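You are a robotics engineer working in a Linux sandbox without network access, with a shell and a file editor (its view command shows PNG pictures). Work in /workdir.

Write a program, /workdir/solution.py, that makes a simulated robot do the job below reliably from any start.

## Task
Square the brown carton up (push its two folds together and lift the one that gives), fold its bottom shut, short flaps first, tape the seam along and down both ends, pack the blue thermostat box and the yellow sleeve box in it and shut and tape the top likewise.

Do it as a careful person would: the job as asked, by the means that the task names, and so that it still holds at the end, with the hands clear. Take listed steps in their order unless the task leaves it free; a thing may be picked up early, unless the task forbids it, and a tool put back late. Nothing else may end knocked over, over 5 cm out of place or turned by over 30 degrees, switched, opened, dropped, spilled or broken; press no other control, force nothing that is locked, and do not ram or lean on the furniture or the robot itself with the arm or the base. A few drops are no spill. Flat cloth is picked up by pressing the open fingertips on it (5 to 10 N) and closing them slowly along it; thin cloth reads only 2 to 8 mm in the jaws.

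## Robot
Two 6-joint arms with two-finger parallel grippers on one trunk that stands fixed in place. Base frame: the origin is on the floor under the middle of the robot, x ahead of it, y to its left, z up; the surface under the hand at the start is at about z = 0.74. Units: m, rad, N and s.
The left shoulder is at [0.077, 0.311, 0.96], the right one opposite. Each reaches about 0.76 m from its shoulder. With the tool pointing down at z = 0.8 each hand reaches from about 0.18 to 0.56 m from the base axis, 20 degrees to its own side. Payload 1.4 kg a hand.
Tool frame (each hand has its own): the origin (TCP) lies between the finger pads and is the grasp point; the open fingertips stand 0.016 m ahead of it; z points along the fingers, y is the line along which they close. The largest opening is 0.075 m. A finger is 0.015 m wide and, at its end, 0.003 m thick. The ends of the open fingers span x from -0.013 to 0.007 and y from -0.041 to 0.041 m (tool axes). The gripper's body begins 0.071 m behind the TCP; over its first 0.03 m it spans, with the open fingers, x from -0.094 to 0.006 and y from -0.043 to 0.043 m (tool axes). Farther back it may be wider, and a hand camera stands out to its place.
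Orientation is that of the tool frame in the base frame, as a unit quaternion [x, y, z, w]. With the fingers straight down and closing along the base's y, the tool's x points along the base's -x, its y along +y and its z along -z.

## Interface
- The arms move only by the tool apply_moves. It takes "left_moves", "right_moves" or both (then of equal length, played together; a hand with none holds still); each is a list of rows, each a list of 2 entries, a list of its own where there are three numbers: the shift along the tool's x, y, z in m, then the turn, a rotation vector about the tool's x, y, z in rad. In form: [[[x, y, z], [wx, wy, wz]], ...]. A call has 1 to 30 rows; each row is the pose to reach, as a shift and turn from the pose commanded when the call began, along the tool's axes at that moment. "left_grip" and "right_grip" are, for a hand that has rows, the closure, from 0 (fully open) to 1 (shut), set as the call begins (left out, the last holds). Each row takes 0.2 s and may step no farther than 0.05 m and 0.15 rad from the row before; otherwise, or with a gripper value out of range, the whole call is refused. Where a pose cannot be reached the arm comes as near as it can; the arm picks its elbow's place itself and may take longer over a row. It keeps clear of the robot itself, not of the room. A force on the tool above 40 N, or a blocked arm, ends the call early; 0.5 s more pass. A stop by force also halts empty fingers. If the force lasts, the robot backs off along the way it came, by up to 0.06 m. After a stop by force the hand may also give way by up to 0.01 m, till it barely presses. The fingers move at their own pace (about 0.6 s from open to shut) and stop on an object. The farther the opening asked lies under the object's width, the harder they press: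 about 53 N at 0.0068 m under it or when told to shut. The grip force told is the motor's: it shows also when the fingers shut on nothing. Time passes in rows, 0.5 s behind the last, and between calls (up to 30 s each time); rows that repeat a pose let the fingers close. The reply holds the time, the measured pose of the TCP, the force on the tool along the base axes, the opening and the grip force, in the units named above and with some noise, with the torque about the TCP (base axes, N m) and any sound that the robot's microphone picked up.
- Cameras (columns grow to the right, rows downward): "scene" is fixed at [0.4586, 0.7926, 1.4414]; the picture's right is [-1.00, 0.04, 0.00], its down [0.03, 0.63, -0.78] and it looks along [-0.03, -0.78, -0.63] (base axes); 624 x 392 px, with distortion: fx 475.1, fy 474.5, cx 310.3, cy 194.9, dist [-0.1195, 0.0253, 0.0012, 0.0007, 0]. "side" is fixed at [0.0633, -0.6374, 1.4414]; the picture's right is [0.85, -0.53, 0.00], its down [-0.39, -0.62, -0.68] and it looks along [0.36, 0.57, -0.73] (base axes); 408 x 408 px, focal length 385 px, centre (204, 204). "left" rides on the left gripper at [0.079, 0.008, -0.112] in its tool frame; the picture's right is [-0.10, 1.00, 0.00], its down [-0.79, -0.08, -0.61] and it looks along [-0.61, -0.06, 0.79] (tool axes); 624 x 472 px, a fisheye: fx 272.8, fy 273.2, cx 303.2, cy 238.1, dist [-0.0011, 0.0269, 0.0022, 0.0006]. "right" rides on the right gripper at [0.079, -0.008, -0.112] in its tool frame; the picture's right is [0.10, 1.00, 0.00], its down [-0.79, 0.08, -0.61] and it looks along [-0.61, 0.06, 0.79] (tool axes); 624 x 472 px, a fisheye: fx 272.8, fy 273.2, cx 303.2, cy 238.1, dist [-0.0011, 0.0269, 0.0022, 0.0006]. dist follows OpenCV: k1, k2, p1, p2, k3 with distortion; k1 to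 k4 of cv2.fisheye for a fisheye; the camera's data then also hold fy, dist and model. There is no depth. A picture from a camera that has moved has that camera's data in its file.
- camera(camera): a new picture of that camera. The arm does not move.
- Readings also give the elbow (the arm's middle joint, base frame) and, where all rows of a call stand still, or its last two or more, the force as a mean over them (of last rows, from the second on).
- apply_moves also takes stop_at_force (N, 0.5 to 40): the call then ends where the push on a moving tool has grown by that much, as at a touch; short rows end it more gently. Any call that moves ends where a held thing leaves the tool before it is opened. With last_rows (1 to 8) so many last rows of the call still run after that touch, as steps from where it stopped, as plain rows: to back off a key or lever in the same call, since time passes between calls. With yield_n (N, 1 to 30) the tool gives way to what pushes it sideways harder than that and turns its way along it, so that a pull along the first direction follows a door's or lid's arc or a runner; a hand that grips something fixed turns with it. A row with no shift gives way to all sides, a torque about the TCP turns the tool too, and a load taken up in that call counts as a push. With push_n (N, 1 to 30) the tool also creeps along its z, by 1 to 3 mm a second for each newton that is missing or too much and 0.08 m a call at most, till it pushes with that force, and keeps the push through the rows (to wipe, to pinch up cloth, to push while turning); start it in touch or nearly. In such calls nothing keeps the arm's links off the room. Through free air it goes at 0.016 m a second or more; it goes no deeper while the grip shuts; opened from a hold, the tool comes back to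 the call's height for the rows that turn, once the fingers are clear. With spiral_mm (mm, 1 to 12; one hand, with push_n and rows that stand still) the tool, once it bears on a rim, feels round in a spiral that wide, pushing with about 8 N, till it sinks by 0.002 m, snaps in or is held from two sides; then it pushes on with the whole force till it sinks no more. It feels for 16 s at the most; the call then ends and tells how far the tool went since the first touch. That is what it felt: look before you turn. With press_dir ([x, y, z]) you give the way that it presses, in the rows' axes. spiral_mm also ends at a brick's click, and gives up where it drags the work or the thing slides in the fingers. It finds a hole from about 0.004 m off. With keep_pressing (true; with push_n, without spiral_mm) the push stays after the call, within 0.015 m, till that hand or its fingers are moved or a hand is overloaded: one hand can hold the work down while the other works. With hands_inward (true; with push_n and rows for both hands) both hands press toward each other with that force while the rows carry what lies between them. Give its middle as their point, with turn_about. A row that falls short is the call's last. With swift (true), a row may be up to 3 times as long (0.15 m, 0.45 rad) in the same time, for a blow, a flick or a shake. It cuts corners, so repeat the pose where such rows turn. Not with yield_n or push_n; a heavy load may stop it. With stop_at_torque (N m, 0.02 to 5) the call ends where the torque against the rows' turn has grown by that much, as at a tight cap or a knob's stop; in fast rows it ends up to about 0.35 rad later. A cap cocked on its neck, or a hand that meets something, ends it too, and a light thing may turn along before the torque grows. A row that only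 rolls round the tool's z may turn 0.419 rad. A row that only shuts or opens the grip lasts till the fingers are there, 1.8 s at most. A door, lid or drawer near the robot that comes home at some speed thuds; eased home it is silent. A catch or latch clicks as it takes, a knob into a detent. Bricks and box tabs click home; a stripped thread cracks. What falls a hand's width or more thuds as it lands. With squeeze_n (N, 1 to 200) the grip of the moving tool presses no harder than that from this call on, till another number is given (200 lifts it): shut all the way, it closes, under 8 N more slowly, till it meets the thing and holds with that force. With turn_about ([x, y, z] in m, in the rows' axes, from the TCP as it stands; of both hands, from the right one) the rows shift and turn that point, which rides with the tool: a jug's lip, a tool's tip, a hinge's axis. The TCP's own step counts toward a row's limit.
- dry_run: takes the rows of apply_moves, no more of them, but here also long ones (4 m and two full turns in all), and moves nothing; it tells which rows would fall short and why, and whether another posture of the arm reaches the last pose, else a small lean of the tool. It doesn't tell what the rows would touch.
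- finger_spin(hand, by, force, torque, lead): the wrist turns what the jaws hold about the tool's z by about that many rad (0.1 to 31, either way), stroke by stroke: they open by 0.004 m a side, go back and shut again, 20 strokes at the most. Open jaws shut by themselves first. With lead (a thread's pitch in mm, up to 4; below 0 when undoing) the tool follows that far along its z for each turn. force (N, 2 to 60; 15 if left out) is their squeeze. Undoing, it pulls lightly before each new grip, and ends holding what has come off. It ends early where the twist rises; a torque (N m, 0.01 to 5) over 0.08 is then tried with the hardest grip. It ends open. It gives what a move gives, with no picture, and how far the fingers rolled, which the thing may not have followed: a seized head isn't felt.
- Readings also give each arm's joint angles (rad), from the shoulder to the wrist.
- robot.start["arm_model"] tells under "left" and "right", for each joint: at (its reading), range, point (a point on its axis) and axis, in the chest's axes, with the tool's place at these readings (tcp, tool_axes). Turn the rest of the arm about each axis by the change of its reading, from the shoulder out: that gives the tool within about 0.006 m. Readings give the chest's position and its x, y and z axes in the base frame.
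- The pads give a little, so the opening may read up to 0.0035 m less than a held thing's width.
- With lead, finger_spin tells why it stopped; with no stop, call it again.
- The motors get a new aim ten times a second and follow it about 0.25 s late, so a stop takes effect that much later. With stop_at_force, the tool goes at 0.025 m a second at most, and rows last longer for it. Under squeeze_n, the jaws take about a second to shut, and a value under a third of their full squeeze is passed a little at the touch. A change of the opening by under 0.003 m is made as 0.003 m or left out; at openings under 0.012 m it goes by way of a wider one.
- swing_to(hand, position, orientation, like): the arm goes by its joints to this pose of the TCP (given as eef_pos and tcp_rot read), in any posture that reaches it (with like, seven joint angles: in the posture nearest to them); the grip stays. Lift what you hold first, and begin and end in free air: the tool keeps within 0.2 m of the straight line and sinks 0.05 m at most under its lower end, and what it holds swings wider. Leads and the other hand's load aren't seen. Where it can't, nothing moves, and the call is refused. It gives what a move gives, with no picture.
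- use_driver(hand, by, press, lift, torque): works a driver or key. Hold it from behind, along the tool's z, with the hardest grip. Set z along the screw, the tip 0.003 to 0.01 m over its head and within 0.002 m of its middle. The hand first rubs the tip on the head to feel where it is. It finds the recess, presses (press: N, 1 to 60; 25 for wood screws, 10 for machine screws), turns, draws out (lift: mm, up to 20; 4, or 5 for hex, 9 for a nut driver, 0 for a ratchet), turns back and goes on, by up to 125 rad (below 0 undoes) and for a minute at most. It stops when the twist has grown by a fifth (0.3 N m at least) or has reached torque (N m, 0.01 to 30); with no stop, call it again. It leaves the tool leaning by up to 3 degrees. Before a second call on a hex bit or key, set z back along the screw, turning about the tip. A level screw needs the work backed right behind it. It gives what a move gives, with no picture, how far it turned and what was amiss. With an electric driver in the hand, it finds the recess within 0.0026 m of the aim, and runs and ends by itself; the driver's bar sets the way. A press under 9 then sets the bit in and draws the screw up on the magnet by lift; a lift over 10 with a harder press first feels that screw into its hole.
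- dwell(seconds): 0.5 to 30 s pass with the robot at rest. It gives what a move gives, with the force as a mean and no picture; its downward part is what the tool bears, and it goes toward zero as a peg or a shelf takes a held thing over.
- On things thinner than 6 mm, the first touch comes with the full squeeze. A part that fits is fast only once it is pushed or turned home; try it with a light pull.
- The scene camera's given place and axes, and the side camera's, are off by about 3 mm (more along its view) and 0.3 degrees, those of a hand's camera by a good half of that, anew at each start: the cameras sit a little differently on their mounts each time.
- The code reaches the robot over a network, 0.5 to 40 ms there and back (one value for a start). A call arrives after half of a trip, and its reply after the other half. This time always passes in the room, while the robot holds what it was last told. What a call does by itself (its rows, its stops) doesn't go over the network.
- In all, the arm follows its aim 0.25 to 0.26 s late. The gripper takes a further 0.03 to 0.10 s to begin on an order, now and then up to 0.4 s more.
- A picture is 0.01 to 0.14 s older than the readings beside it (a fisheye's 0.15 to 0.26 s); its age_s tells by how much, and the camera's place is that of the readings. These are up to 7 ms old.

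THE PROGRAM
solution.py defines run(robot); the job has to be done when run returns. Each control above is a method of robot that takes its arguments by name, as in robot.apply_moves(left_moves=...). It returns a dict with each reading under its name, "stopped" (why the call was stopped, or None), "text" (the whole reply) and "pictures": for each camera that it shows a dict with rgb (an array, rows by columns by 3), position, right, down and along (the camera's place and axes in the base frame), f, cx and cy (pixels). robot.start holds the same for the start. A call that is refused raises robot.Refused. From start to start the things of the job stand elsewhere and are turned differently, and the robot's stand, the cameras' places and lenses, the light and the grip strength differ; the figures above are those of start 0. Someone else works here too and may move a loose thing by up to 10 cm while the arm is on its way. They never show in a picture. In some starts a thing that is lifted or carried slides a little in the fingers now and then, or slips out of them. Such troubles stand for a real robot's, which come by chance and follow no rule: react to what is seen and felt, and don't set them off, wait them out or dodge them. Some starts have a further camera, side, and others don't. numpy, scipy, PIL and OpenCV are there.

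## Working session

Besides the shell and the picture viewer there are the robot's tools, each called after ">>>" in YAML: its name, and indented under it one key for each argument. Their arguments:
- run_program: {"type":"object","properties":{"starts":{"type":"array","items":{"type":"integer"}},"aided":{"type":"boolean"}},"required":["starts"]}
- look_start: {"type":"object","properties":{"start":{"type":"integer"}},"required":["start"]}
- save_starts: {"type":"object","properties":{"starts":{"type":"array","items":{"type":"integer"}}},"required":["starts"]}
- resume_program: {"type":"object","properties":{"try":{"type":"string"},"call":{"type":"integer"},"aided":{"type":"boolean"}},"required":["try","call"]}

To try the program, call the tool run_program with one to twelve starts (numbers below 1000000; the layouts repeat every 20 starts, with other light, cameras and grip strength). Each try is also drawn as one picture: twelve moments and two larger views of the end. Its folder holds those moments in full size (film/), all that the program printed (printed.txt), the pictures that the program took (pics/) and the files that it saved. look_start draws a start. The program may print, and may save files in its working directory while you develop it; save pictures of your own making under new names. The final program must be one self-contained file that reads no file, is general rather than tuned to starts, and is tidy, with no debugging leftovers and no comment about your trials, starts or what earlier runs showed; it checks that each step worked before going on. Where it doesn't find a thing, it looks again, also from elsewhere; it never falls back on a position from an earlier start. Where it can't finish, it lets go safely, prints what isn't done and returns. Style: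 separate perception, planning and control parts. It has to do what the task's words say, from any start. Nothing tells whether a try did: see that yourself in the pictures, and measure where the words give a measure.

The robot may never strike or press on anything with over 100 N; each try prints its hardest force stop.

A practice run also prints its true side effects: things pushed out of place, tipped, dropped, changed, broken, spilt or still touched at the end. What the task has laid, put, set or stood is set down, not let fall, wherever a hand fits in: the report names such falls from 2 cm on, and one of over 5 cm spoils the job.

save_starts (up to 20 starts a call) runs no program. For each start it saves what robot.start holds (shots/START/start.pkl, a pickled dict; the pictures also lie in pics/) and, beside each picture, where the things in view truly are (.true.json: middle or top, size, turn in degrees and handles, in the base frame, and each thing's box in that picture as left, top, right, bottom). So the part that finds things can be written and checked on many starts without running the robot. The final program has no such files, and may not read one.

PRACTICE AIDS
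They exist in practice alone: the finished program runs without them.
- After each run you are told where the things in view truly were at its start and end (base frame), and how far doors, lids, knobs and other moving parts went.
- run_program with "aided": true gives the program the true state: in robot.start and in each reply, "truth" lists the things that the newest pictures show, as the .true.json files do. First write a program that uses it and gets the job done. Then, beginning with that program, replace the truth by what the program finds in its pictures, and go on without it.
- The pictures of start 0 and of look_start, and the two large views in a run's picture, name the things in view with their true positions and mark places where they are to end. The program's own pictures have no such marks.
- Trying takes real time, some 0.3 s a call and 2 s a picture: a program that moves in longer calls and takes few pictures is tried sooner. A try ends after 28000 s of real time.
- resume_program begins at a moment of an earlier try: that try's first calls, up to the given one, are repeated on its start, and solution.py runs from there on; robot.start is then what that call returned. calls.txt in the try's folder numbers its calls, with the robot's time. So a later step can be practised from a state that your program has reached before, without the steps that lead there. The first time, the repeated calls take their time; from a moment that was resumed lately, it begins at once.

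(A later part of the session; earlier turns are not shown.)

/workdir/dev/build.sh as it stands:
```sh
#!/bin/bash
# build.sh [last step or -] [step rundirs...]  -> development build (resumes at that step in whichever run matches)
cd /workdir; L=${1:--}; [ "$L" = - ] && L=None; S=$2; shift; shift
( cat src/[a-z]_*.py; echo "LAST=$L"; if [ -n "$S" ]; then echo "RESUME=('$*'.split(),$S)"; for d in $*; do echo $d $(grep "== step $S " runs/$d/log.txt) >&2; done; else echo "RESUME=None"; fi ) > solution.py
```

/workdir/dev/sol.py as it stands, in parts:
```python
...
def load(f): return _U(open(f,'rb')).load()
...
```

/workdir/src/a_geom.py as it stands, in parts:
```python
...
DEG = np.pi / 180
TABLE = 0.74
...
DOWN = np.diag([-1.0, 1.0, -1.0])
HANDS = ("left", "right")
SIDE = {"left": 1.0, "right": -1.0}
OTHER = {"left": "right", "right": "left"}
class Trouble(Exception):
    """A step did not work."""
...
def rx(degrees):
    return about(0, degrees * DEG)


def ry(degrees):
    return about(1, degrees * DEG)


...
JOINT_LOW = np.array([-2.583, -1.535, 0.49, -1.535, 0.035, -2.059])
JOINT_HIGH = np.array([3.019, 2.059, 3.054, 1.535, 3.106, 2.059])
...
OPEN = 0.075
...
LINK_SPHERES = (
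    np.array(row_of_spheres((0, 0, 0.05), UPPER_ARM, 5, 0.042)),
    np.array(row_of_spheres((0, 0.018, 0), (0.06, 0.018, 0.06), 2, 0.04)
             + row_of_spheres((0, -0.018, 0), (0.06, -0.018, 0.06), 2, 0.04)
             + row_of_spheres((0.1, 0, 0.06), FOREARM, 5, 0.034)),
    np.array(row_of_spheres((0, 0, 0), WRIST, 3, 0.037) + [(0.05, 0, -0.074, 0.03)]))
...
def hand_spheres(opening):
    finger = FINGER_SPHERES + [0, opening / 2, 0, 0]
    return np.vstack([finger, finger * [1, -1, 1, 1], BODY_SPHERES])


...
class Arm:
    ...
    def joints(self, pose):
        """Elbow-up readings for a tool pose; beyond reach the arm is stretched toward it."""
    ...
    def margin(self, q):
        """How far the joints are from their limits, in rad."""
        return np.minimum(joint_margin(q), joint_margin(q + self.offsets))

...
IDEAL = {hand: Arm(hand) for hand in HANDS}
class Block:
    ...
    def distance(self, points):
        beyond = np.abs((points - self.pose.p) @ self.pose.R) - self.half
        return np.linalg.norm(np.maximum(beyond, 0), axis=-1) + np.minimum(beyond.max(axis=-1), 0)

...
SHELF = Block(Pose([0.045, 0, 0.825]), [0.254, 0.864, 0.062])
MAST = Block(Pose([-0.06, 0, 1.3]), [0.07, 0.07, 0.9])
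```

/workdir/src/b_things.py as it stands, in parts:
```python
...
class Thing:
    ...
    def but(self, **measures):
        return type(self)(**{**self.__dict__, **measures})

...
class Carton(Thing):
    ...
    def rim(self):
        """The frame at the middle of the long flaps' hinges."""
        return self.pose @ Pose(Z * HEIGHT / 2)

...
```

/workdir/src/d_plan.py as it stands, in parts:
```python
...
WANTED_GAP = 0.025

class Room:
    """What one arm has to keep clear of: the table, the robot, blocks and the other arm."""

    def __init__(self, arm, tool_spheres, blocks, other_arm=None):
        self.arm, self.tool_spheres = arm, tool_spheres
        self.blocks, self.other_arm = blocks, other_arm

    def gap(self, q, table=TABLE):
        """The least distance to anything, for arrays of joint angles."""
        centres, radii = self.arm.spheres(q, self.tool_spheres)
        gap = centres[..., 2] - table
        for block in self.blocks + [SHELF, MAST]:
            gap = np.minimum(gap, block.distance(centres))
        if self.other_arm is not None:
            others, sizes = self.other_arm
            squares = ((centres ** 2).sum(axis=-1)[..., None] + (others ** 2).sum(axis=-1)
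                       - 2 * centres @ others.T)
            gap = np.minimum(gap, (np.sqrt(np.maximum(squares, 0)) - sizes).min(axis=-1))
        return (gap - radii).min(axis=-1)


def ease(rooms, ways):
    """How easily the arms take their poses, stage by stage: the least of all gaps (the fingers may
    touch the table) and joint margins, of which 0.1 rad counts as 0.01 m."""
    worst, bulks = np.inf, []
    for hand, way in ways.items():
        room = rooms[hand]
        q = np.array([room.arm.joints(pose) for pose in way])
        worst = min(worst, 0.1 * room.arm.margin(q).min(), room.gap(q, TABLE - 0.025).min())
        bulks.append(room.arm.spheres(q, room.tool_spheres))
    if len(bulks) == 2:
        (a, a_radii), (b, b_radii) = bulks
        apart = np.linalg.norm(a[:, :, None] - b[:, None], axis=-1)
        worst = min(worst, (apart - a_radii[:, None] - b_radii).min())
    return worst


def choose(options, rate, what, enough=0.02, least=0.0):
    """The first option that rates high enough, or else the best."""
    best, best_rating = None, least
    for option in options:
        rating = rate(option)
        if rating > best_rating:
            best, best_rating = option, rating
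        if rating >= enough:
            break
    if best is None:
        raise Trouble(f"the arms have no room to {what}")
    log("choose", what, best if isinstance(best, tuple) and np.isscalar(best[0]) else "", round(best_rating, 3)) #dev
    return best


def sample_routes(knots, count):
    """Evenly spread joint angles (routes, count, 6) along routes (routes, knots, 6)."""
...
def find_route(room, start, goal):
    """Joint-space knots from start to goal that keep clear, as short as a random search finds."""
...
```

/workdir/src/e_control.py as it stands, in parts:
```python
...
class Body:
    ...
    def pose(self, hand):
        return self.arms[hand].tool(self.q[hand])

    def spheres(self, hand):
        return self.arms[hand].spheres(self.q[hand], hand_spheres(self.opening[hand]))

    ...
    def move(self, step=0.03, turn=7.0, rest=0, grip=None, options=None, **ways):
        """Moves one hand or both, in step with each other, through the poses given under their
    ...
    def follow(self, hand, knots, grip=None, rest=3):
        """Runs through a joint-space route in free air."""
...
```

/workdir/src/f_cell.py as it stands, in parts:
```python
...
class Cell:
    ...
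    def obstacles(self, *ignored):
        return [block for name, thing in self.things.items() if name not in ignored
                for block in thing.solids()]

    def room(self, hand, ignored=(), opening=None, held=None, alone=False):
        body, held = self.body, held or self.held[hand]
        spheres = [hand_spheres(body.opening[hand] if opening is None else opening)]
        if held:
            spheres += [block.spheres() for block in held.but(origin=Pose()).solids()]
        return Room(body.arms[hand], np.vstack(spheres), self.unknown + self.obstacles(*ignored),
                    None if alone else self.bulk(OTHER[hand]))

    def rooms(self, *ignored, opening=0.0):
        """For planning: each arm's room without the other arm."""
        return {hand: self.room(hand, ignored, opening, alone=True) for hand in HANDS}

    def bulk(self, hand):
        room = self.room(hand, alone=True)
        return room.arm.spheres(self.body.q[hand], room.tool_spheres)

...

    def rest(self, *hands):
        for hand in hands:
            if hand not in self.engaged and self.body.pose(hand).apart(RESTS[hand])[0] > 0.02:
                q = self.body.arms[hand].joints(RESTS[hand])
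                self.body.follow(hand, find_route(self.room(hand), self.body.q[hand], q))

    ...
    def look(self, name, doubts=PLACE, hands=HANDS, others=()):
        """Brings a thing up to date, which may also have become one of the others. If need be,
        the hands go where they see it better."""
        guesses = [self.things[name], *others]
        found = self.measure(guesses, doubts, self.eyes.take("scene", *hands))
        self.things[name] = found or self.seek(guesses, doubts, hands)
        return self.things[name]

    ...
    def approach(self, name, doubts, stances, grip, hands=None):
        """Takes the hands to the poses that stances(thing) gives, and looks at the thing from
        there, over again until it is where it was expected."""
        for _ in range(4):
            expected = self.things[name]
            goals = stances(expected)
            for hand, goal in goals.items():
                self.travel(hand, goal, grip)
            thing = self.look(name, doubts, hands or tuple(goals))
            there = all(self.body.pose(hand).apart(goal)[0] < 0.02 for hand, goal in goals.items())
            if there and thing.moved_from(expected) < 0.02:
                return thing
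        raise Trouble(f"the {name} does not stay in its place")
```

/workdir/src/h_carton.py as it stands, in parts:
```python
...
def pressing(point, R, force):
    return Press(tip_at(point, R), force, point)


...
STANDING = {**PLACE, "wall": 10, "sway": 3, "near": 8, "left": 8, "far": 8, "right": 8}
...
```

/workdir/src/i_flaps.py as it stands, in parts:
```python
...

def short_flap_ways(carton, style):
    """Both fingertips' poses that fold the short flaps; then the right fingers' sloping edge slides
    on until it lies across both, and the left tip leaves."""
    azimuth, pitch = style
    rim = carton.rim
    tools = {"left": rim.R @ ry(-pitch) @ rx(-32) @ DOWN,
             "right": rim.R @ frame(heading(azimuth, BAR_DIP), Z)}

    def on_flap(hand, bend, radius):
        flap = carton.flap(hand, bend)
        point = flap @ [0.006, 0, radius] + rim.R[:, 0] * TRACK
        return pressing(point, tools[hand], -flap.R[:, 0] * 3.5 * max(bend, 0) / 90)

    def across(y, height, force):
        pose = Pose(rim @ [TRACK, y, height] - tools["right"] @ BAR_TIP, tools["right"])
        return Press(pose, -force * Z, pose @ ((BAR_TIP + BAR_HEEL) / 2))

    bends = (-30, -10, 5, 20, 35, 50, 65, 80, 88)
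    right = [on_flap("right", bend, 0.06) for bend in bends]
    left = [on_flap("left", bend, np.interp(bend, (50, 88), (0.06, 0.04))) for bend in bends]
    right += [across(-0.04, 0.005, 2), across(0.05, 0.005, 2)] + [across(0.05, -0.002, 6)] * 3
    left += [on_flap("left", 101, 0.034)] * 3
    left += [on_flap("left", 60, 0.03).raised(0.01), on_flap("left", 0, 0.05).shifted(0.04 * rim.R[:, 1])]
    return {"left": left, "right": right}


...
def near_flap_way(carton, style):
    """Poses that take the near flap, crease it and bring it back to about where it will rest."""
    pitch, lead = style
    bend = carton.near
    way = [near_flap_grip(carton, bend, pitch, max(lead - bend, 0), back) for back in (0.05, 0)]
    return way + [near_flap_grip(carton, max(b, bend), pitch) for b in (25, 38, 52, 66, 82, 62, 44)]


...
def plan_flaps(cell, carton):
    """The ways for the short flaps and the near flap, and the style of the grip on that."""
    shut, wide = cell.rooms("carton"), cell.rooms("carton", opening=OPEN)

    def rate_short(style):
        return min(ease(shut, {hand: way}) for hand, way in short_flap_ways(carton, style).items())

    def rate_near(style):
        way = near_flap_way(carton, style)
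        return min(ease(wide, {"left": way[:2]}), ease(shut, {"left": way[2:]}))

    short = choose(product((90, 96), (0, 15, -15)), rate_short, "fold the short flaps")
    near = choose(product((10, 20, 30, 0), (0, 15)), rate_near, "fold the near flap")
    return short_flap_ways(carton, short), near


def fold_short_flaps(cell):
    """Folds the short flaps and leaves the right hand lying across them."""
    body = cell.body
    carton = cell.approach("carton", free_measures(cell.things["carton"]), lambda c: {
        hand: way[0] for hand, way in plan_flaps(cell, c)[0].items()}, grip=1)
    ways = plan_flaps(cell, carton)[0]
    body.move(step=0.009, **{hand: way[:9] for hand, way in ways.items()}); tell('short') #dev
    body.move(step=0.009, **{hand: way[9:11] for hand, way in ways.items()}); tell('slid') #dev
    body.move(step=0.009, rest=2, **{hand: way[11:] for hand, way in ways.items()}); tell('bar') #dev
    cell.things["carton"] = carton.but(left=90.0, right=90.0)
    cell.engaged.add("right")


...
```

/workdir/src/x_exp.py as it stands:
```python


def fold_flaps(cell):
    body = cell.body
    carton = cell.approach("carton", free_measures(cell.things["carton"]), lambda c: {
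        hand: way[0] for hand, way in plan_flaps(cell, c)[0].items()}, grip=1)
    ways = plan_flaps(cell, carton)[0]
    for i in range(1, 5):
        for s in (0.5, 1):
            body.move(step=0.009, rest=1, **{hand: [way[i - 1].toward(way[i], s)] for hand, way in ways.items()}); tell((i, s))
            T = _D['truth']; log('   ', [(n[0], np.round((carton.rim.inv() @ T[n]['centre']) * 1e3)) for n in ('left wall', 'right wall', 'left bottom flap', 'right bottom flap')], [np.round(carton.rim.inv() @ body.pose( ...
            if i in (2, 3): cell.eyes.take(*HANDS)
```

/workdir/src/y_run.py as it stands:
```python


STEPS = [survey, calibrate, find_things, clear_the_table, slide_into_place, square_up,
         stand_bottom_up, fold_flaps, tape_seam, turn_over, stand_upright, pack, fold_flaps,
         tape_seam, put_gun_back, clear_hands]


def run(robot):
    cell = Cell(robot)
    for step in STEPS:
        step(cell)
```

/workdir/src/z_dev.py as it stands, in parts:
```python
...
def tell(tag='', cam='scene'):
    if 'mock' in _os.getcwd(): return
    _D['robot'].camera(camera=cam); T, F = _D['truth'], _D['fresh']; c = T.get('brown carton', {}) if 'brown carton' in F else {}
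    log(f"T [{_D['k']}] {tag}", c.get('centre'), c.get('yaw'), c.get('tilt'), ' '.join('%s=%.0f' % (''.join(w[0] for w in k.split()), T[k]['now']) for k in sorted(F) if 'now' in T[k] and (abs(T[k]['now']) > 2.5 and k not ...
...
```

```bash
cd /workdir; W=230 dev/lg 052_start19 7 '^T|^#|!!|TEXT|==|^  ' | sed 's/array//g; s/\. /  /g; s/  */ /g'
```

```text
== step 7 fold_flaps at call 133 t=0 real=82
# [138] fit1 carton q=0.93 sc26/26 le94/95 ri94/110 x=0.346 y=-0.082 yaw=12 wall=87 sway=1 near=-1 left=-1 far=1 right=-2 sd2.0 n[-1 1 1] f[ 0 -1 -2] l[-1 0 -1] r[-1 0 -1] | lw=88
T [140] (1, 0.5) [0.272, -0.095, 0.866] -78.0 90 lw=88 rw=88
 [('l', ([ 1., 107., -50.])), ('r', ([ 1., -107., -50.])), ('l', ([ -0., 107., 35.])), ('r', ([ -0., -108., 35.]))] [([ 16., 132., 49.]), ([ 14., -133., 51.])]
T [142] (1, 1) [0.272, -0.095, 0.866] -78.0 90 lw=88 rw=88
 [('l', ([ 1., 107., -50.])), ('r', ([ 1., -107., -50.])), ('l', ([ -0., 107., 35.])), ('r', ([ -0., -108., 35.]))] [([ 16., 122., 55.]), ([ 14., -122., 53.])]
T [144] (2, 0.5) [0.272, -0.095, 0.866] -77.0 90 lw=87 rw=87
 [('l', ([ -0., 107., -50.])), ('r', ([ 2., -106., -50.])), ('l', ([ -1., 107., 35.])), ('r', ([ 1., -107., 35.]))] [([ 16., 115., 56.]), ([ 14., -115., 56.])]
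T [148] (2, 1) [0.274, -0.091, 0.866] -75.0 90 lbf=3 lw=84 rbf=3 rw=84
 [('l', ([ -1., 108., -50.])), ('r', ([ 8., -104., -50.])), ('l', ([ -1., 106., 35.])), ('r', ([ 6., -102., 35.]))] [([ 15., 109., 55.]), ([ 15., -109., 56.])]
T [152] (3, 0.5) [0.304, -0.089, 0.866] -58.0 90 lbf=4 lw=70 rbf=4 rw=70
 [('l', ([ -2., 103., -50.])), ('r', ([ 69., -98., -49.])), ('l', ([ -3., 100., 35.])), ('r', ([ 67., -96., 36.]))] [([ 14., 103., 55.]), ([ 16., -101., 53.])]
T [156] (3, 1) [0.312, -0.084, 0.866] -52.0 90 lbf=4 lw=59 rbf=4 rw=59
 [('l', ([ -5., 96., -50.])), ('r', ([ 87., -97., -49.])), ('l', ([-5., 93., 35.])), ('r', ([ 86., -94., 36.]))] [([12., 95., 52.]), ([ 16., -93., 52.])]
T [160] (4, 0.5) [0.312, -0.083, 0.866] -50.0 90 lbf=4 lw=52 rbf=3 rw=52
 [('l', ([ -7., 89., -50.])), ('r', ([ 91., -100., -49.])), ('l', ([-9., 86., 35.])), ('r', ([ 89., -99., 36.]))] [([11., 87., 49.]), ([ 17., -86., 52.])]
T [162] (4, 1) [0.308, -0.077, 0.866] -47.0 90 lbf=4 lw=44 rbf=3 rw=44
 [('l', ([-15., 86., -50.])), ('r', ([ 90., -99., -49.])), ('l', ([-17., 84., 35.])), ('r', ([ 89., -97., 36.]))] [([ 9., 81., 46.]), ([ 18., -77., 51.])]
== step 8 tape_seam at call 162 t=218 real=115
```

```bash
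cd /workdir; rm -f src/x_exp.py
cat >> dev/sol.py <<'E'

def why(rooms, ways):
    B=[]
    for h,way in ways.items():
        r=rooms[h]; q=np.array([r.arm.joints(p) for p in way]); M=np.minimum(q-JOINT_LOW,JOINT_HIGH-q); i,j=np.unravel_index(M.argmin(),M.shape)
        C,R=r.arm.spheres(q,r.tool_spheres); B.append((C,R)); o=f'{h}: margin {M.min():.2f} (pose {i} joint {j})'
        G={'shelf':SHELF.distance(C)-R,'table':C[...,2]-TABLE+.025-R}
        if r.blocks: G['blocks']=np.min([b.distance(C) for b in r.blocks],axis=0)-R
        for n,g in G.items(): i,j=np.unravel_index(g.argmin(),g.shape); o+=f' {n} {g.min():.3f} (p{i} s{j})'
        print(o)
    if len(B)==2:
        (a,ra),(b,rb)=B; d=np.linalg.norm(a[:,:,None]-b[:,None],axis=-1)-ra[:,None]-rb; print('arms %.3f'%d.min(),np.unravel_index(d.argmin(),d.shape))
E
python3 - <<'E'
s=open('/workdir/src/i_flaps.py').read()
a=s.index('def short_flap_ways'); 
s=s[:a]+'''def creasing_ways(carton, pitch):
    """Both hands' poses that bend the short flaps in and let them up again. The fingers' sloping
    sides meet the flaps' edges and so press the carton down, which keeps it from shearing."""
    def on_flap(hand, bend):
        lean = np.interp(bend, (0, 30, 95), (-5, 5, 25))
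        out = np.interp(bend, (0, 25), (0.009, 0.005))
        flap = carton.flap(hand, bend)
        R = carton.rim.R @ ry(-pitch) @ rx(-SIDE[hand] * lean) @ DOWN
        return pressing(flap @ [out, 0, 0.06], R, -flap.R[:, 0] * 3 * max(bend, 0) / 90)

    bends = (-22, -5, 10, 25, 40, 55, 70, 85, 98, 70, 45, 25)
    return {hand: [on_flap(hand, bend) for bend in bends] for hand in HANDS}


'''+s[a:]
s=s.replace('''    bends = (-30, -10, 5, 20, 35, 50, 65, 80, 88)
    right = [on_flap("right", bend, 0.06) for bend in bends]
    left = [on_flap("left", bend, np.interp(bend, (50, 88), (0.06, 0.04))) for bend in bends]
''','''    right = [on_flap("right", bend, 0.06) for bend in np.linspace(carton.right - 25, 88, 9)]
    left = [on_flap("left", bend, np.interp(bend, (50, 88), (0.06, 0.04)))
            for bend in np.linspace(carton.left - 25, 88, 9)]
''')
s=s.replace('product((90, 96), (0, 15, -15))','product((90, 96), (12, 0))')
s=s.replace('''def fold_short_flaps(cell):''','''def crease_short_flaps(cell):
    """Gives the short flaps a first bend. Once they lean inward, they keep the carton square."""
    def ways(carton):
        return creasing_ways(carton, choose((17, 10, 25), lambda pitch: ease(
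            cell.rooms("carton"), creasing_ways(carton, pitch)), "crease the short flaps"))

    carton = cell.approach("carton", STANDING, lambda c: {
        hand: way[0] for hand, way in ways(c).items()}, grip=1)
    W = ways(carton) #dev
    for i in range(1, 9): cell.body.move(step=0.009, **{h: w[i:i + 1] for h, w in W.items()}); tell(i) #dev
    cell.body.move(step=0.009, rest=2, **{h: w[9:] for h, w in W.items()})
    cell.things["carton"] = carton.but(wall=90.0, left=48.0, right=48.0)
    carton = cell.look("carton", STANDING, others=[carton])
    if min(carton.left, carton.right) < 25:
        raise Trouble("the short flaps have not been creased")


def fold_short_flaps(cell):''')
open('/workdir/src/i_flaps.py','w').write(s)
s=open('/workdir/src/y_run.py').read()
s=s.replace("stand_bottom_up, fold_flaps,","stand_bottom_up, crease_short_flaps, fold_flaps,")
open('/workdir/src/y_run.py','w').write(s)
E
dev/build.sh 9 7 051_start19; dev/sp <<'E'
cell=load('/workdir/runs/051_start19/step7.pkl')[0]
k=load('/workdir/runs/051_start19/fit7.pkl')['thing']
for p in (10,17,25): why(cell.rooms('carton'),creasing_ways(k,p))
k=k.but(left=48,right=48)
for st in ((90,12),(96,0)): why(cell.rooms('carton'),short_flap_ways(k,st))
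for st in ((10,0),(20,0)): why(cell.rooms('carton'),{'left':near_flap_way(k,st)})
E
```

```text
left: margin 0.00 (pose 1 joint 3) shelf 0.107 (p2 s0) table 0.198 (p8 s18) blocks 0.225 (p0 s18)
right: margin 0.39 (pose 2 joint 3) shelf 0.112 (p8 s0) table 0.196 (p8 s25) blocks 0.307 (p8 s31)
arms 0.078 (5, 36, 37)
left: margin 0.10 (pose 1 joint 3) shelf 0.109 (p2 s0) table 0.198 (p8 s18) blocks 0.225 (p0 s18)
right: margin 0.53 (pose 2 joint 3) shelf 0.113 (p8 s0) table 0.196 (p8 s25) blocks 0.318 (p8 s31)
arms 0.078 (7, 26, 19)
left: margin 0.20 (pose 1 joint 3) shelf 0.110 (p2 s0) table 0.198 (p8 s18) blocks 0.224 (p0 s18)
right: margin 0.68 (pose 1 joint 3) shelf 0.113 (p0 s0) table 0.195 (p8 s25) blocks 0.329 (p8 s18)
arms 0.078 (5, 36, 37)
left: margin 0.81 (pose 13 joint 3) shelf 0.112 (p7 s0) table 0.200 (p9 s18) blocks 0.210 (p13 s18)
right: margin 0.21 (pose 11 joint 5) shelf 0.111 (p8 s0) table 0.200 (p11 s24) blocks 0.246 (p11 s18)
arms 0.009 (11, 25, 25)
left: margin 0.63 (pose 13 joint 3) shelf 0.111 (p7 s0) table 0.200 (p9 s18) blocks 0.207 (p9 s24)
right: margin 0.20 (pose 0 joint 3) shelf 0.110 (p8 s0) table 0.200 (p11 s24) blocks 0.246 (p11 s18)
arms 0.009 (11, 25, 18)
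left: margin 0.12 (pose 6 joint 3) shelf 0.053 (p4 s44) table 0.171 (p6 s37) blocks 0.119 (p6 s16)
left: margin 0.24 (pose 6 joint 4) shelf 0.072 (p6 s44) table 0.173 (p6 s37) blocks 0.123 (p6 s16)051_start19 == step 7 fold_flaps at call 132 t=199 real=102
```

```bash
cd /workdir; sed -i 's/choose((17, 10, 25), lambda pitch/choose((18, 25, 32), lambda pitch/' src/i_flaps.py; dev/build.sh 9 7 051_start19
```

```text
051_start19 == step 7 fold_flaps at call 132 t=199 real=102
```

>>> resume_program:
  try: "051_start19"
  call: 132
  aided: true

```text
start 19: the program ran to its end; ended at 203 s after 5 calls; force stops 0; side effects: none; picture: runs/053_start19/film.png
truly, at the start (base frame, m): brown carton middle [0.4, -0.152, 0.742], turned -87.0 degrees; blue thermostat box middle [0.406, 0.105, 0.76], turned -89.0 degrees; brown carton inside top [0.356, -0.154, 0.818], turned -87.0 degrees; yellow sleeve box middle [0.52, 0.207, 0.76], turned -124.0 degrees; brown carton left bottom flap middle [0.314, -0.127, 0.748], turned to 0.0 degrees (shut 90.0, open 0.0); brown carton front bottom flap middle [0.312, -0.157, 0.742], turned to 0.0 degrees (shut 90.0, open 0.0); brown carton left wall middle [0.399, -0.122, 0.748], turned to 2.0 degrees (shut 90.0, open 0.0); brown carton back bottom flap middle [0.32, -0.306, 0.751], turned to 0.0 degrees (shut 90.0, open 0.0); brown carton left top flap middle [0.484, -0.118, 0.748], turned to 0.0 degrees (shut 90.0, open 0.0); brown carton back wall middle [0.408, -0.302, 0.751], turned to 178.0 degrees (shut 90.0, open 0.0); brown carton front top flap middle [0.489, -0.147, 0.742], turned to 0.0 degrees (shut 90.0, open 0.0); brown carton right bottom flap middle [0.325, -0.336, 0.744], turned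 to -0.0 degrees (shut 90.0, open 0.0); brown carton right wall middle [0.41, -0.332, 0.744], turned to 2.0 degrees (shut 90.0, open 0.0); brown carton back top flap middle [0.497, -0.297, 0.751], turned to 0.0 degrees (shut 90.0, open 0.0)
truly, at the end (base frame, m): brown carton middle [0.272, -0.095, 0.866], turned -78.0 degrees; blue thermostat box middle [0.338, 0.203, 0.76], turned 0.0 degrees; brown carton inside top [0.347, -0.079, 0.911], turned -78.0 degrees; yellow sleeve box middle [0.504, 0.204, 0.76], turned -180.0 degrees; brown carton left bottom flap middle [0.325, 0.023, 0.951], turned to 0.0 degrees (shut 90.0, open 0.0); brown carton back bottom flap middle [0.422, -0.068, 0.955], turned to 1.3 degrees (shut 90.0, open 0.0); brown carton left wall middle [0.325, 0.023, 0.866], turned to 87.8 degrees (shut 90.0, open 0.0); brown carton right bottom flap middle [0.371, -0.187, 0.951], turned to -1.5 degrees (shut 90.0, open 0.0); brown carton front bottom flap middle [0.272, -0.095, 0.955], turned to 0.1 degrees (shut 90.0, open 0.0); brown carton back wall middle [0.423, -0.068, 0.866], turned to 92.2 degrees (shut 90.0, open 0.0); brown carton left top flap middle [0.324, 0.024, 0.782], turned to -1.4 degrees (shut 90.0, open 0.0); brown carton right wall middle [0.371, -0.186, 0.866], turned to 87.8 degrees (shut 90.0, open 0.0); brown carton back top flap middle [0.422, -0.068, 0.778], turned to 1.2 degrees (shut 90.0, open 0.0); brown carton front top flap middle [0.273, -0.095, 0.778], turned to 1.1 degrees (shut 90.0, open 0.0); brown carton right top flap middle [0.37, -0.185, 0.782], turned to 1.0 degrees (shut 90.0, open 0.0); leaflet middle [0.773, -0.123, 0.873], turned -98.0 degrees
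truly, parts that move: brown carton left bottom flap turns from 90 (shut) to 0 (open) degrees: 0 at the start, 0 to 0 on the way, 0 at the end; brown carton front bottom flap turns from 90 (shut) to 0 (open) degrees: 0 at the start, 0 to 0.1 on the way, 0.1 at the end; brown carton left wall turns from 90 (shut) to 0 (open) degrees: 2 at the start, 2 to 87.8 on the way, 87.8 at the end; brown carton back bottom flap turns from 90 (shut) to 0 (open) degrees: 0 at the start, 0 to 1.3 on the way, 1.3 at the end; brown carton left top flap turns from 90 (shut) to 0 (open) degrees: 0 at the start, -1.4 to 0 on the way, -1.4 at the end; brown carton back wall turns from 90 (shut) to 0 (open) degrees: 178 at the start, 92.2 to 178 on the way, 92.2 at the end; brown carton front top flap turns from 90 (shut) to 0 (open) degrees: 0 at the start, 0 to 1.1 on the way, 1.1 at the end; brown carton right bottom flap turns from 90 (shut) to 0 (open) degrees: -0 at the start, -1.5 to -0 on the way, -1.5 at the end
failed in crease_short_flaps Stopped('a move stopped: out of reach')
```

```bash
cd /workdir; W=210 dev/lg 053_start19 7 '^T|^#|!!|TEXT|==|choose'
```

```text
== step 7 crease_short_flaps at call 133 t=0 real=1
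choose crease the short flaps  0.025
   TEXT ['left hand out of reach, approached as far as the arm can: row 12 (row 12: the arm would meet the other arm; short by 0.008 m and 0.052 rad)']
!! Stopped('a move stopped: out of reach') 
```

```bash
cd /workdir; dev/lg 053_start19 7; dev/sp <<'E'
cell=load('/workdir/runs/051_start19/step7.pkl')[0]; b=cell.body
k=cell.things['carton']; g=creasing_ways(k,25)['left'][0]; q=b.arms['left'].joints(g)
print(b.pose('right').p,b.q['right'],g.p,q)
r=cell.room('left',opening=0); R=find_route(r,b.q['left'],q); Q=sample_routes(R[None],13)[0]; print(r.gap(Q))
C,ra=r.arm.spheres(Q,r.tool_spheres); O,rb=r.other_arm; d=np.linalg.norm(C[:,:,None]-O,axis=-1)-ra[:,None]-rb
for x in d[-4:]: print(round(x.min(),3),np.unravel_index(x.argmin(),x.shape))
print([len(s) for s in LINK_SPHERES], (b.arms['left'].offsets/DEG).round(1),(b.arms['right'].offsets/DEG).round(1))
S={h:IDEAL[h].spheres(qq,hand_spheres(o)) for h,qq,o in (('left',Q[-1],0),('right',b.q['right'],.029))}
d=np.linalg.norm(S['left'][0][:,None]-S['right'][0],axis=-1)-S['left'][1][:,None]-S['right'][1]; print('ideal',d.min(),np.unravel_index(d.argmin(),d.shape))
E
```

```text
== step 7 crease_short_flaps at call 133 t=0 real=1
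choose crease the short flaps  0.025
 [134] t=203 l [0.335 0.066 0.964] e[ 12.   9. -17.] 8.9d F[-3.  3. -2.] w0.000
   TEXT ['left hand out of reach, approached as far as the arm can: row 12 (row 12: the arm would meet the other arm; short by 0.008 m and 0.052 rad)']
!! Stopped('a move stopped: out of reach') 
[ 0.415 -0.059  1.034] [ 0.517  0.295  1.281  1.14   1.065 -1.117] [0.323 0.056 0.979] [0.824 0.294 1.488 1.228 1.986 0.952]
[0.065 0.059 0.054 0.05  0.047 0.046 0.045 0.044 0.036 0.025 0.017 0.013 0.009]
0.064 (17, 24)
0.041 (17, 24)
0.023 (17, 24)
0.017 (17, 24)
[5, 9, 4] [-0.2 -0.3 -0.2 -2.9 -0.3  0.5] [-0.2 -0.2  0.7  4.2  1.2 -2.4]
ideal -0.006885789379120856 (17, 24)
```

```bash
cd /workdir; python3 - <<'E'
s=open('src/d_plan.py').read()
a=s.index('class Room:'); b=s.index('def choose(')
s=s[:a]+'''class Room:
    """What one arm has to keep clear of: the table, the robot, blocks and the other arm, which is
    given as its room and its joint angles."""

    def __init__(self, arm, tool_spheres, blocks, other=None):
        self.arm, self.tool_spheres, self.blocks, self.other = arm, tool_spheres, blocks, other

    def gap(self, q, table=TABLE):
        """The least distance to anything, for arrays of joint angles."""
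        centres, radii = self.arm.spheres(q, self.tool_spheres)
        gap = centres[..., 2] - table
        for block in self.blocks + [SHELF, MAST]:
            gap = np.minimum(gap, block.distance(centres))
        gap = (gap - radii).min(axis=-1)
        return gap if self.other is None else np.minimum(gap, self.gap_to(q, *self.other))

    def gap_to(self, q, other, other_q):
        """The distance between both arms, as they truly stand or as the robot reckons them."""
        gaps = []
        for arms in ((self.arm, other.arm), (IDEAL[self.arm.hand], IDEAL[other.arm.hand])):
            a, a_radii = arms[0].spheres(q, self.tool_spheres)
            b, b_radii = arms[1].spheres(other_q, other.tool_spheres)
            squares = ((a ** 2).sum(axis=-1)[..., None] + (b ** 2).sum(axis=-1)[..., None, :]
                       - 2 * a @ np.swapaxes(b, -1, -2))
            apart = np.sqrt(np.maximum(squares, 0)) - a_radii[:, None] - b_radii
            gaps.append(apart.min(axis=(-1, -2)))
        return np.minimum(*gaps)


def ease(rooms, ways):
    """How easily the arms take their poses, stage by stage: the least of all gaps (the fingers may
    touch the table) and joint margins, of which 0.1 rad counts as 0.01 m."""
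    q = {hand: np.array([rooms[hand].arm.joints(pose) for pose in way]) for hand, way in ways.items()}
    worst = min(min(0.1 * rooms[hand].arm.margin(q[hand]).min(),
                    rooms[hand].gap(q[hand], TABLE - 0.025).min()) for hand in ways)
    if len(ways) == 2:
        worst = min(worst, rooms["left"].gap_to(q["left"], rooms["right"], q["right"]).min())
    return worst


'''+s[b:]
open('src/d_plan.py','w').write(s)
s=open('src/f_cell.py').read()
s=s.replace('''        return Room(body.arms[hand], np.vstack(spheres), self.unknown + self.obstacles(*ignored),
                    None if alone else self.bulk(OTHER[hand]))''','''        other = None if alone else (self.room(OTHER[hand], alone=True), body.q[OTHER[hand]])
        return Room(body.arms[hand], np.vstack(spheres), self.unknown + self.obstacles(*ignored), other)''')
a=s.index('    def bulk('); b=s.index('    def rest(')
s=s[:a]+'''    def barred(self, hand, q):
        """Whether the other arm is in the way of these joint angles."""
        room = self.room(hand)
        return room.gap_to(q, *room.other) < WANTED_GAP

    def travel(self, hand, goal, grip=None):
        """Takes a hand to a pose, or to joint angles, by a clear way."""
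        body = self.body
        q = body.arms[hand].joints(goal) if isinstance(goal, Pose) else goal
        if self.barred(hand, q):
            self.rest(OTHER[hand])
        room = self.room(hand, opening=None if grip is None else OPEN * (1 - grip))
        body.follow(hand, find_route(room, body.q[hand], q), grip)

'''+s[b:]
s=s.replace('''            for hand, goal in goals.items():
                self.travel(hand, goal, grip)
''','''            for hand in sorted(goals, key=lambda h: self.barred(h, self.body.arms[h].joints(goals[h]))):
                self.travel(hand, goals[hand], grip)
''')
open('src/f_cell.py','w').write(s)
s=open('src/i_flaps.py').read()
s=s.replace('''    right += [across(-0.04, 0.005, 2), across(0.05, 0.005, 2)] + [across(0.05, -0.002, 6)] * 3
    left += [on_flap("left", 101, 0.034)] * 3
''','''    right += [across(-0.04, 0.005, 2), across(0.042, 0.005, 2)] + [across(0.042, -0.002, 6)] * 2
    right += [across(0.052, -0.002, 6)]
    left += [on_flap("left", 103, 0.029)] * 3
''')
s=s.replace('np.interp(bend, (50, 88), (0.06, 0.04))','np.interp(bend, (50, 88), (0.06, 0.035))')
s=s.replace('''        return min(ease(shut, {hand: way}) for hand, way in short_flap_ways(carton, style).items())''','''        return ease(shut, short_flap_ways(carton, style))''')
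s=s.replace('rate_short, "fold the short flaps")','rate_short, "fold the short flaps", 0.015)')
open('src/i_flaps.py','w').write(s)
E
grep -n "bulk\|other_arm" src/*.py dev/mock3.py; dev/build.sh 9 7 051_start19
```

```text
src/a_geom.py:149:# The arm's bulk, as spheres (x, y, z, radius) in the frames of its links.051_start19 == step 7 fold_flaps at call 132 t=199 real=102
```

>>> resume_program:
  try: "051_start19"
  call: 132
  aided: true

```text
start 19: the program ran to its end; ended at 289 s after 64 calls; force stops 0; side effects: none; picture: runs/054_start19/film.png
truly, at the start (base frame, m): brown carton middle [0.4, -0.152, 0.742], turned -87.0 degrees; blue thermostat box middle [0.406, 0.105, 0.76], turned -89.0 degrees; brown carton inside top [0.356, -0.154, 0.818], turned -87.0 degrees; yellow sleeve box middle [0.52, 0.207, 0.76], turned -124.0 degrees; brown carton left bottom flap middle [0.314, -0.127, 0.748], turned to 0.0 degrees (shut 90.0, open 0.0); brown carton front bottom flap middle [0.312, -0.157, 0.742], turned to 0.0 degrees (shut 90.0, open 0.0); brown carton left wall middle [0.399, -0.122, 0.748], turned to 2.0 degrees (shut 90.0, open 0.0); brown carton back bottom flap middle [0.32, -0.306, 0.751], turned to 0.0 degrees (shut 90.0, open 0.0); brown carton left top flap middle [0.484, -0.118, 0.748], turned to 0.0 degrees (shut 90.0, open 0.0); brown carton back wall middle [0.408, -0.302, 0.751], turned to 178.0 degrees (shut 90.0, open 0.0); brown carton front top flap middle [0.489, -0.147, 0.742], turned to 0.0 degrees (shut 90.0, open 0.0); brown carton right bottom flap middle [0.325, -0.336, 0.744], turned to -0.0 degrees (shut 90.0, open 0.0); brown carton right wall middle [0.41, -0.332, 0.744], turned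 to 2.0 degrees (shut 90.0, open 0.0); brown carton back top flap middle [0.497, -0.297, 0.751], turned to 0.0 degrees (shut 90.0, open 0.0)
truly, at the end (base frame, m): brown carton middle [0.278, -0.218, 0.866], turned -53.0 degrees; blue thermostat box middle [0.338, 0.203, 0.76], turned 0.0 degrees; brown carton inside top [0.339, -0.172, 0.911], turned -53.0 degrees; yellow sleeve box middle [0.504, 0.204, 0.76], turned -180.0 degrees; brown carton left bottom flap middle [0.298, -0.119, 0.915], turned to 87.7 degrees (shut 90.0, open 0.0); brown carton left wall middle [0.276, -0.088, 0.866], turned to 88.3 degrees (shut 90.0, open 0.0); brown carton front bottom flap middle [0.297, -0.204, 0.947], turned to 38.1 degrees (shut 90.0, open 0.0); brown carton back bottom flap middle [0.402, -0.13, 0.955], turned to 2.0 degrees (shut 90.0, open 0.0); brown carton left top flap middle [0.276, -0.087, 0.782], turned to -1.4 degrees (shut 90.0, open 0.0); brown carton back wall middle [0.403, -0.129, 0.866], turned to 91.7 degrees (shut 90.0, open 0.0); brown carton right bottom flap middle [0.383, -0.228, 0.917], turned to 83.7 degrees (shut 90.0, open 0.0); brown carton front top flap middle [0.278, -0.218, 0.778], turned to 1.1 degrees (shut 90.0, open 0.0); brown carton back top flap middle [0.403, -0.129, 0.778], turned to -0.6 degrees (shut 90.0, open 0.0); brown carton right wall middle [0.405, -0.259, 0.866], turned to 88.3 degrees (shut 90.0, open 0.0); brown carton right top flap middle [0.404, -0.258, 0.782], turned to 1.0 degrees (shut 90.0, open 0.0); red tape gun middle [0.515, -0.572, 0.769], turned 17.0 degrees
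truly, parts that move: brown carton left bottom flap turns from 90 (shut) to 0 (open) degrees: 0 at the start, 0 to 107.9 on the way, 87.7 at the end; brown carton front bottom flap turns from 90 (shut) to 0 (open) degrees: 0 at the start, -3.2 to 79.9 on the way, 38.1 at the end; brown carton left wall turns from 90 (shut) to 0 (open) degrees: 2 at the start, 2 to 88.4 on the way, 88.3 at the end; brown carton back bottom flap turns from 90 (shut) to 0 (open) degrees: 0 at the start, -3.5 to 15.4 on the way, 2 at the end; brown carton left top flap turns from 90 (shut) to 0 (open) degrees: 0 at the start, -1.4 to 0 on the way, -1.4 at the end; brown carton back wall turns from 90 (shut) to 0 (open) degrees: 178 at the start, 91.6 to 178 on the way, 91.7 at the end; brown carton front top flap turns from 90 (shut) to 0 (open) degrees: 0 at the start, 0 to 1.4 on the way, 1.1 at the end; brown carton right bottom flap turns from 90 (shut) to 0 (open) degrees: -0 at the start, -1.5 to 103.7 on the way, 83.7 at the end
```

```bash
cd /workdir; W=210 dev/lg 054_start19 7 '^T|^#|!!|TEXT|==|choose'
```

```text
== step 7 crease_short_flaps at call 133 t=0 real=1
choose crease the short flaps  0.025
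# [138] fit1 carton q=0.92 sc51/51 le94/109 ri84/89 x=0.349 y=-0.081 yaw=12 wall=88 sway=0 near=2 left=-0 far=0 right=-2 sd1.8  n[1 0 0] f[ 2  0 -1] l[ 1  0 -1] r[ 1  0 -1] | lw=88
choose crease the short flaps  0.02
T [140] 1 [0.272, -0.095, 0.866] -78.0 90 lw=88 rw=88
T [142] 2 [0.27, -0.092, 0.867] -77.0 90 lbf=6 lw=84 rbf=6 rw=84
T [144] 3 [0.27, -0.092, 0.866] -77.0 90 lbf=14 lw=84 rbf=14 rw=84
T [146] 4 [0.27, -0.092, 0.866] -77.0 90 lbf=24 lw=84 rbf=30 rw=84
T [148] 5 [0.27, -0.092, 0.866] -77.0 90 bbf=-4 fbf=-3 lbf=47 lw=84 rbf=51 rw=84
T [150] 6 [0.271, -0.095, 0.866] -78.0 90 bbf=-3 fbf=-3 lbf=72 lw=86 rbf=70 rw=86
T [152] 7 [0.271, -0.097, 0.866] -78.0 90 lbf=96 lw=87 rbf=90 rw=87
T [154] 8 [0.271, -0.097, 0.866] -78.0 90 lbf=108 lw=87 rbf=104 rw=87
# [158] fit2 carton q=0.93 sc52/52 le92/107 ri106/110 x=0.348 y=-0.084 yaw=12 wall=87 sway=0 near=-0 left=55 far=-4 right=52 sd1.8  n[2 1 0] f[ 2  0 -1] l[ 2  1 -1] r[ 1  1 -1] | lbf=54 lw=87 rbf=52
== step 8 fold_flaps at call 158 t=221 real=33
choose fold the short flaps (90, 12) 0.02
choose fold the near flap (20, 0) 0.023
# [163] fit3 carton q=0.86 sc36/36 le116/134 ri115/142 x=0.346 y=-0.085 yaw=12 wall=87 sway=0 near=-2 left=55 far=-3 right=53 sd2.0  n[0 1 0] f[ 1 -1 -1] l[ 1  0 -1] r[-1  0 -1] | lbf=54 lw=87 rbf=52
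choose fold the short flaps (90, 12) 0.02
choose fold the near flap (20, 0) 0.023
T [165] short [0.273, -0.095, 0.866] -78.0 90 btf=3 lbf=84 lw=88 rbf=94 rw=88
T [167] slid [0.273, -0.085, 0.867] -81.0 90 btf=8 lbf=90 lw=87 rbf=80 rw=87
T [169] bar [0.269, -0.078, 0.866] -81.0 90 btf=3 lbf=99 lw=87 rbf=99 rw=87
choose fold the short flaps (90, 12) 0.02
choose fold the near flap (20, 0) 0.023
# [172] fit4 carton q=0.89 sc44/48 le77/88 x=0.347 y=-0.070 yaw=12 wall=86 sway=-1 near=1 left=90 far=-2 right=90 sd3.6  n[ 2 -4 -1] f[1 3 0] l[-6 -2 -1] r[ 7  1 -1] | lbf=99 lw=87 rbf=99
choose fold the short flaps (90, 12) 0.016
choose fold the near flap (20, 0) 0.021
T [176] near 38 [0.269, -0.077, 0.867] -80.0 90 btf=3 fbf=34 lbf=99 lw=87 rbf=99 rw=87
T [178] bar off [0.27, -0.078, 0.868] -80.0 91 fbf=34 lbf=92 lw=87 rbf=82 rw=87
T [180] near down [0.268, -0.077, 0.867] -80.0 90 fbf=80 lbf=89 lw=87 rbf=89 rw=87
choose fold the far flap (10, 35) 0.022
# [184] fit5 carton q=0.86 sc38/38 ri92/114 x=0.351 y=-0.064 yaw=11 wall=87 sway=1 near=44 left=90 far=-2 right=90 sd2.7  n[ 4  2 -1] f[ 4  1 -2] l[ 4  2 -2] r[ 3  2 -1] | fbf=43 lbf=89 lw=87 rbf=84
choose fold the far flap (10, 45) 0.029
T [186] far down [0.229, -0.074, 0.871] -85.0 92 bbf=15 btf=-3 fbf=47 lbf=88 lw=88 rbf=85 rw=88
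T [188] far up [0.27, -0.077, 0.867] -80.0 87 fbf=46 lbf=88 lw=88 rbf=85 rw=88
choose tape the carton (0.33999999999999997, -0.18, 38) 0.002
T [193] carried [0.278, -0.218, 0.866] -53.0 90 fbf=38 lbf=88 lw=88 rbf=84 rw=88
== step 9 tape_seam at call 193 t=288 real=145
```

```bash
cd /workdir; W=210 dev/lg 054_start19 8 | sed -n '/near 38/,$p'; ls runs/054_start19/pics | grep png | tail -12 | tr '\n' ' '; sed -n 62,76p dev/exp25.py
```

```text
T [176] near 38 [0.269, -0.077, 0.867] -80.0 90 btf=3 fbf=34 lbf=99 lw=87 rbf=99 rw=87
 [177] t=255 r [ 0.365 -0.105  1.038] e[-1.  1. -1.] 0.5d F[-4.  1. -2.] w0.000
T [178] bar off [0.27, -0.078, 0.868] -80.0 91 fbf=34 lbf=92 lw=87 rbf=82 rw=87
 [179] t=258 l [0.303 0.019 0.926] e[-0. -0.  3.] 1.7d F[-2.  0.  3.] w0.003
T [180] near down [0.268, -0.077, 0.867] -80.0 90 fbf=80 lbf=89 lw=87 rbf=89 rw=87
 [181] t=260 l [0.288 0.015 0.955] e[ 0. -1.  2.] 1.0d F[ 1. -1.  0.] w0.003
choose fold the far flap (10, 35) 0.022
 [182] t=264 r [ 0.453 -0.061  1.03 ] e[2. 1. 1.] 0.5d F[-6. -2. -3.] w0.000
# [184] fit5 carton q=0.86 sc38/38 ri92/114 x=0.351 y=-0.064 yaw=11 wall=87 sway=1 near=44 left=90 far=-2 right=90 sd2.7  n[ 4  2 -1] f[ 4  1 -2] l[ 4  2 -2] r[ 3  2 -1] | fbf=43 lbf=89 lw=87 rbf=84
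choose fold the far flap (10, 45) 0.029
 [185] t=271 r [ 0.392 -0.081  0.916] e[23. 10. 14.] 6.6d F[11. -1. 11.] w0.000
T [186] far down [0.229, -0.074, 0.871] -85.0 92 bbf=15 btf=-3 fbf=47 lbf=88 lw=88 rbf=85 rw=88
 [187] t=275 r [ 0.413 -0.069  1.03 ] e[ 1. -2. -2.] 0.6d F[-5. -1. -2.] w0.000
T [188] far up [0.27, -0.077, 0.867] -80.0 87 fbf=46 lbf=88 lw=88 rbf=85 rw=88
 [189] t=279 r [ 0.273 -0.47   0.998] e[ 3. -0. -2.] 0.4d F[ 3. -2.  1.] w0.000
choose tape the carton (0.33999999999999997, -0.18, 38) 0.002
 [190] t=285 l [ 0.252 -0.128  0.957] e[1. 0. 1.] 0.9d F[0. 1. 3.] w0.003
 [191] t=287 l [ 0.252 -0.127  0.956] e[ 0.  1. -1.] 0.2d F[-2.  2.  2.] w0.029
 [192] t=288 l [ 0.23  -0.075  0.972] e[ 1. -0.  1.] 0.5d F[ 1. -2. -1.] w0.029
T [193] carried [0.278, -0.218, 0.866] -53.0 90 fbf=38 lbf=88 lw=88 rbf=84 rw=88
== step 9 tape_seam at call 193 t=288 real=145
200_left.png 204_scene.png 206_scene.png 208_scene.png 211_scene.png 212_right.png 214_scene.png 216_scene.png 221_scene.png 222_scene.png 223_left.png 224_right.png     Y=rz(5*D); RR={'left':Y@frame([0.4,-0.1,-1],[-1,0,0]),'right':Y@frame([0.15,0,-1],[-1,0,0])}
    def at(h,inw,z): return tip((cl if h=='left' else cr)+Y@[0,SG[h]*inw,z],RR[h])
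    b.both([at('left',0,0.05)],[at('right',0,0.05)],0,0)
    b.both([at('left',0.003,0.0),at('left',0.0,-0.025)],[at('right',0.003,0.0),at('right',0.0,-0.025)],step=0.008); st('in','side')
    b.play({h:[b.cmd[h]]*8 for h in SG},{h:1 for h in SG},squeeze_n=15); st('pinch','side')
    # live from 79
    Cn=np.array([0.38,-0.04,0.9165]); Co=(cl+cr)/2; Yn=rz(-5*D)
    mv=lambda P,dz: (Cn+Yn@(P[0]-Co)+[0,0,dz],Yn@P[1])
    P={h:b.cmd[h] for h in SG}
    b.both(*[[up(P[h],0.012),mv(P[h],0.012),mv(P[h],0)] for h in SG],step=0.015); st('moved','side')
    b.play({h:[b.cmd[h]]*4 for h in SG},{h:0 for h in SG},squeeze_n=200)
    b.both(*[[up(b.cmd[h],0.06),(b.cmd[h][0]+[-0.02,-0.08*SG[h],0.08],ry(-8*D)@b.cmd[h][1])] for h in SG],step=0.015); st('out','side')
    zr=0.9165
    def carton(zr):
        T=b.truth; cl=np.array(T['left wall']['centre']); cr=np.array(T['right wall']['centre']); C=(cl+cr)/2; C[2]=zr
```

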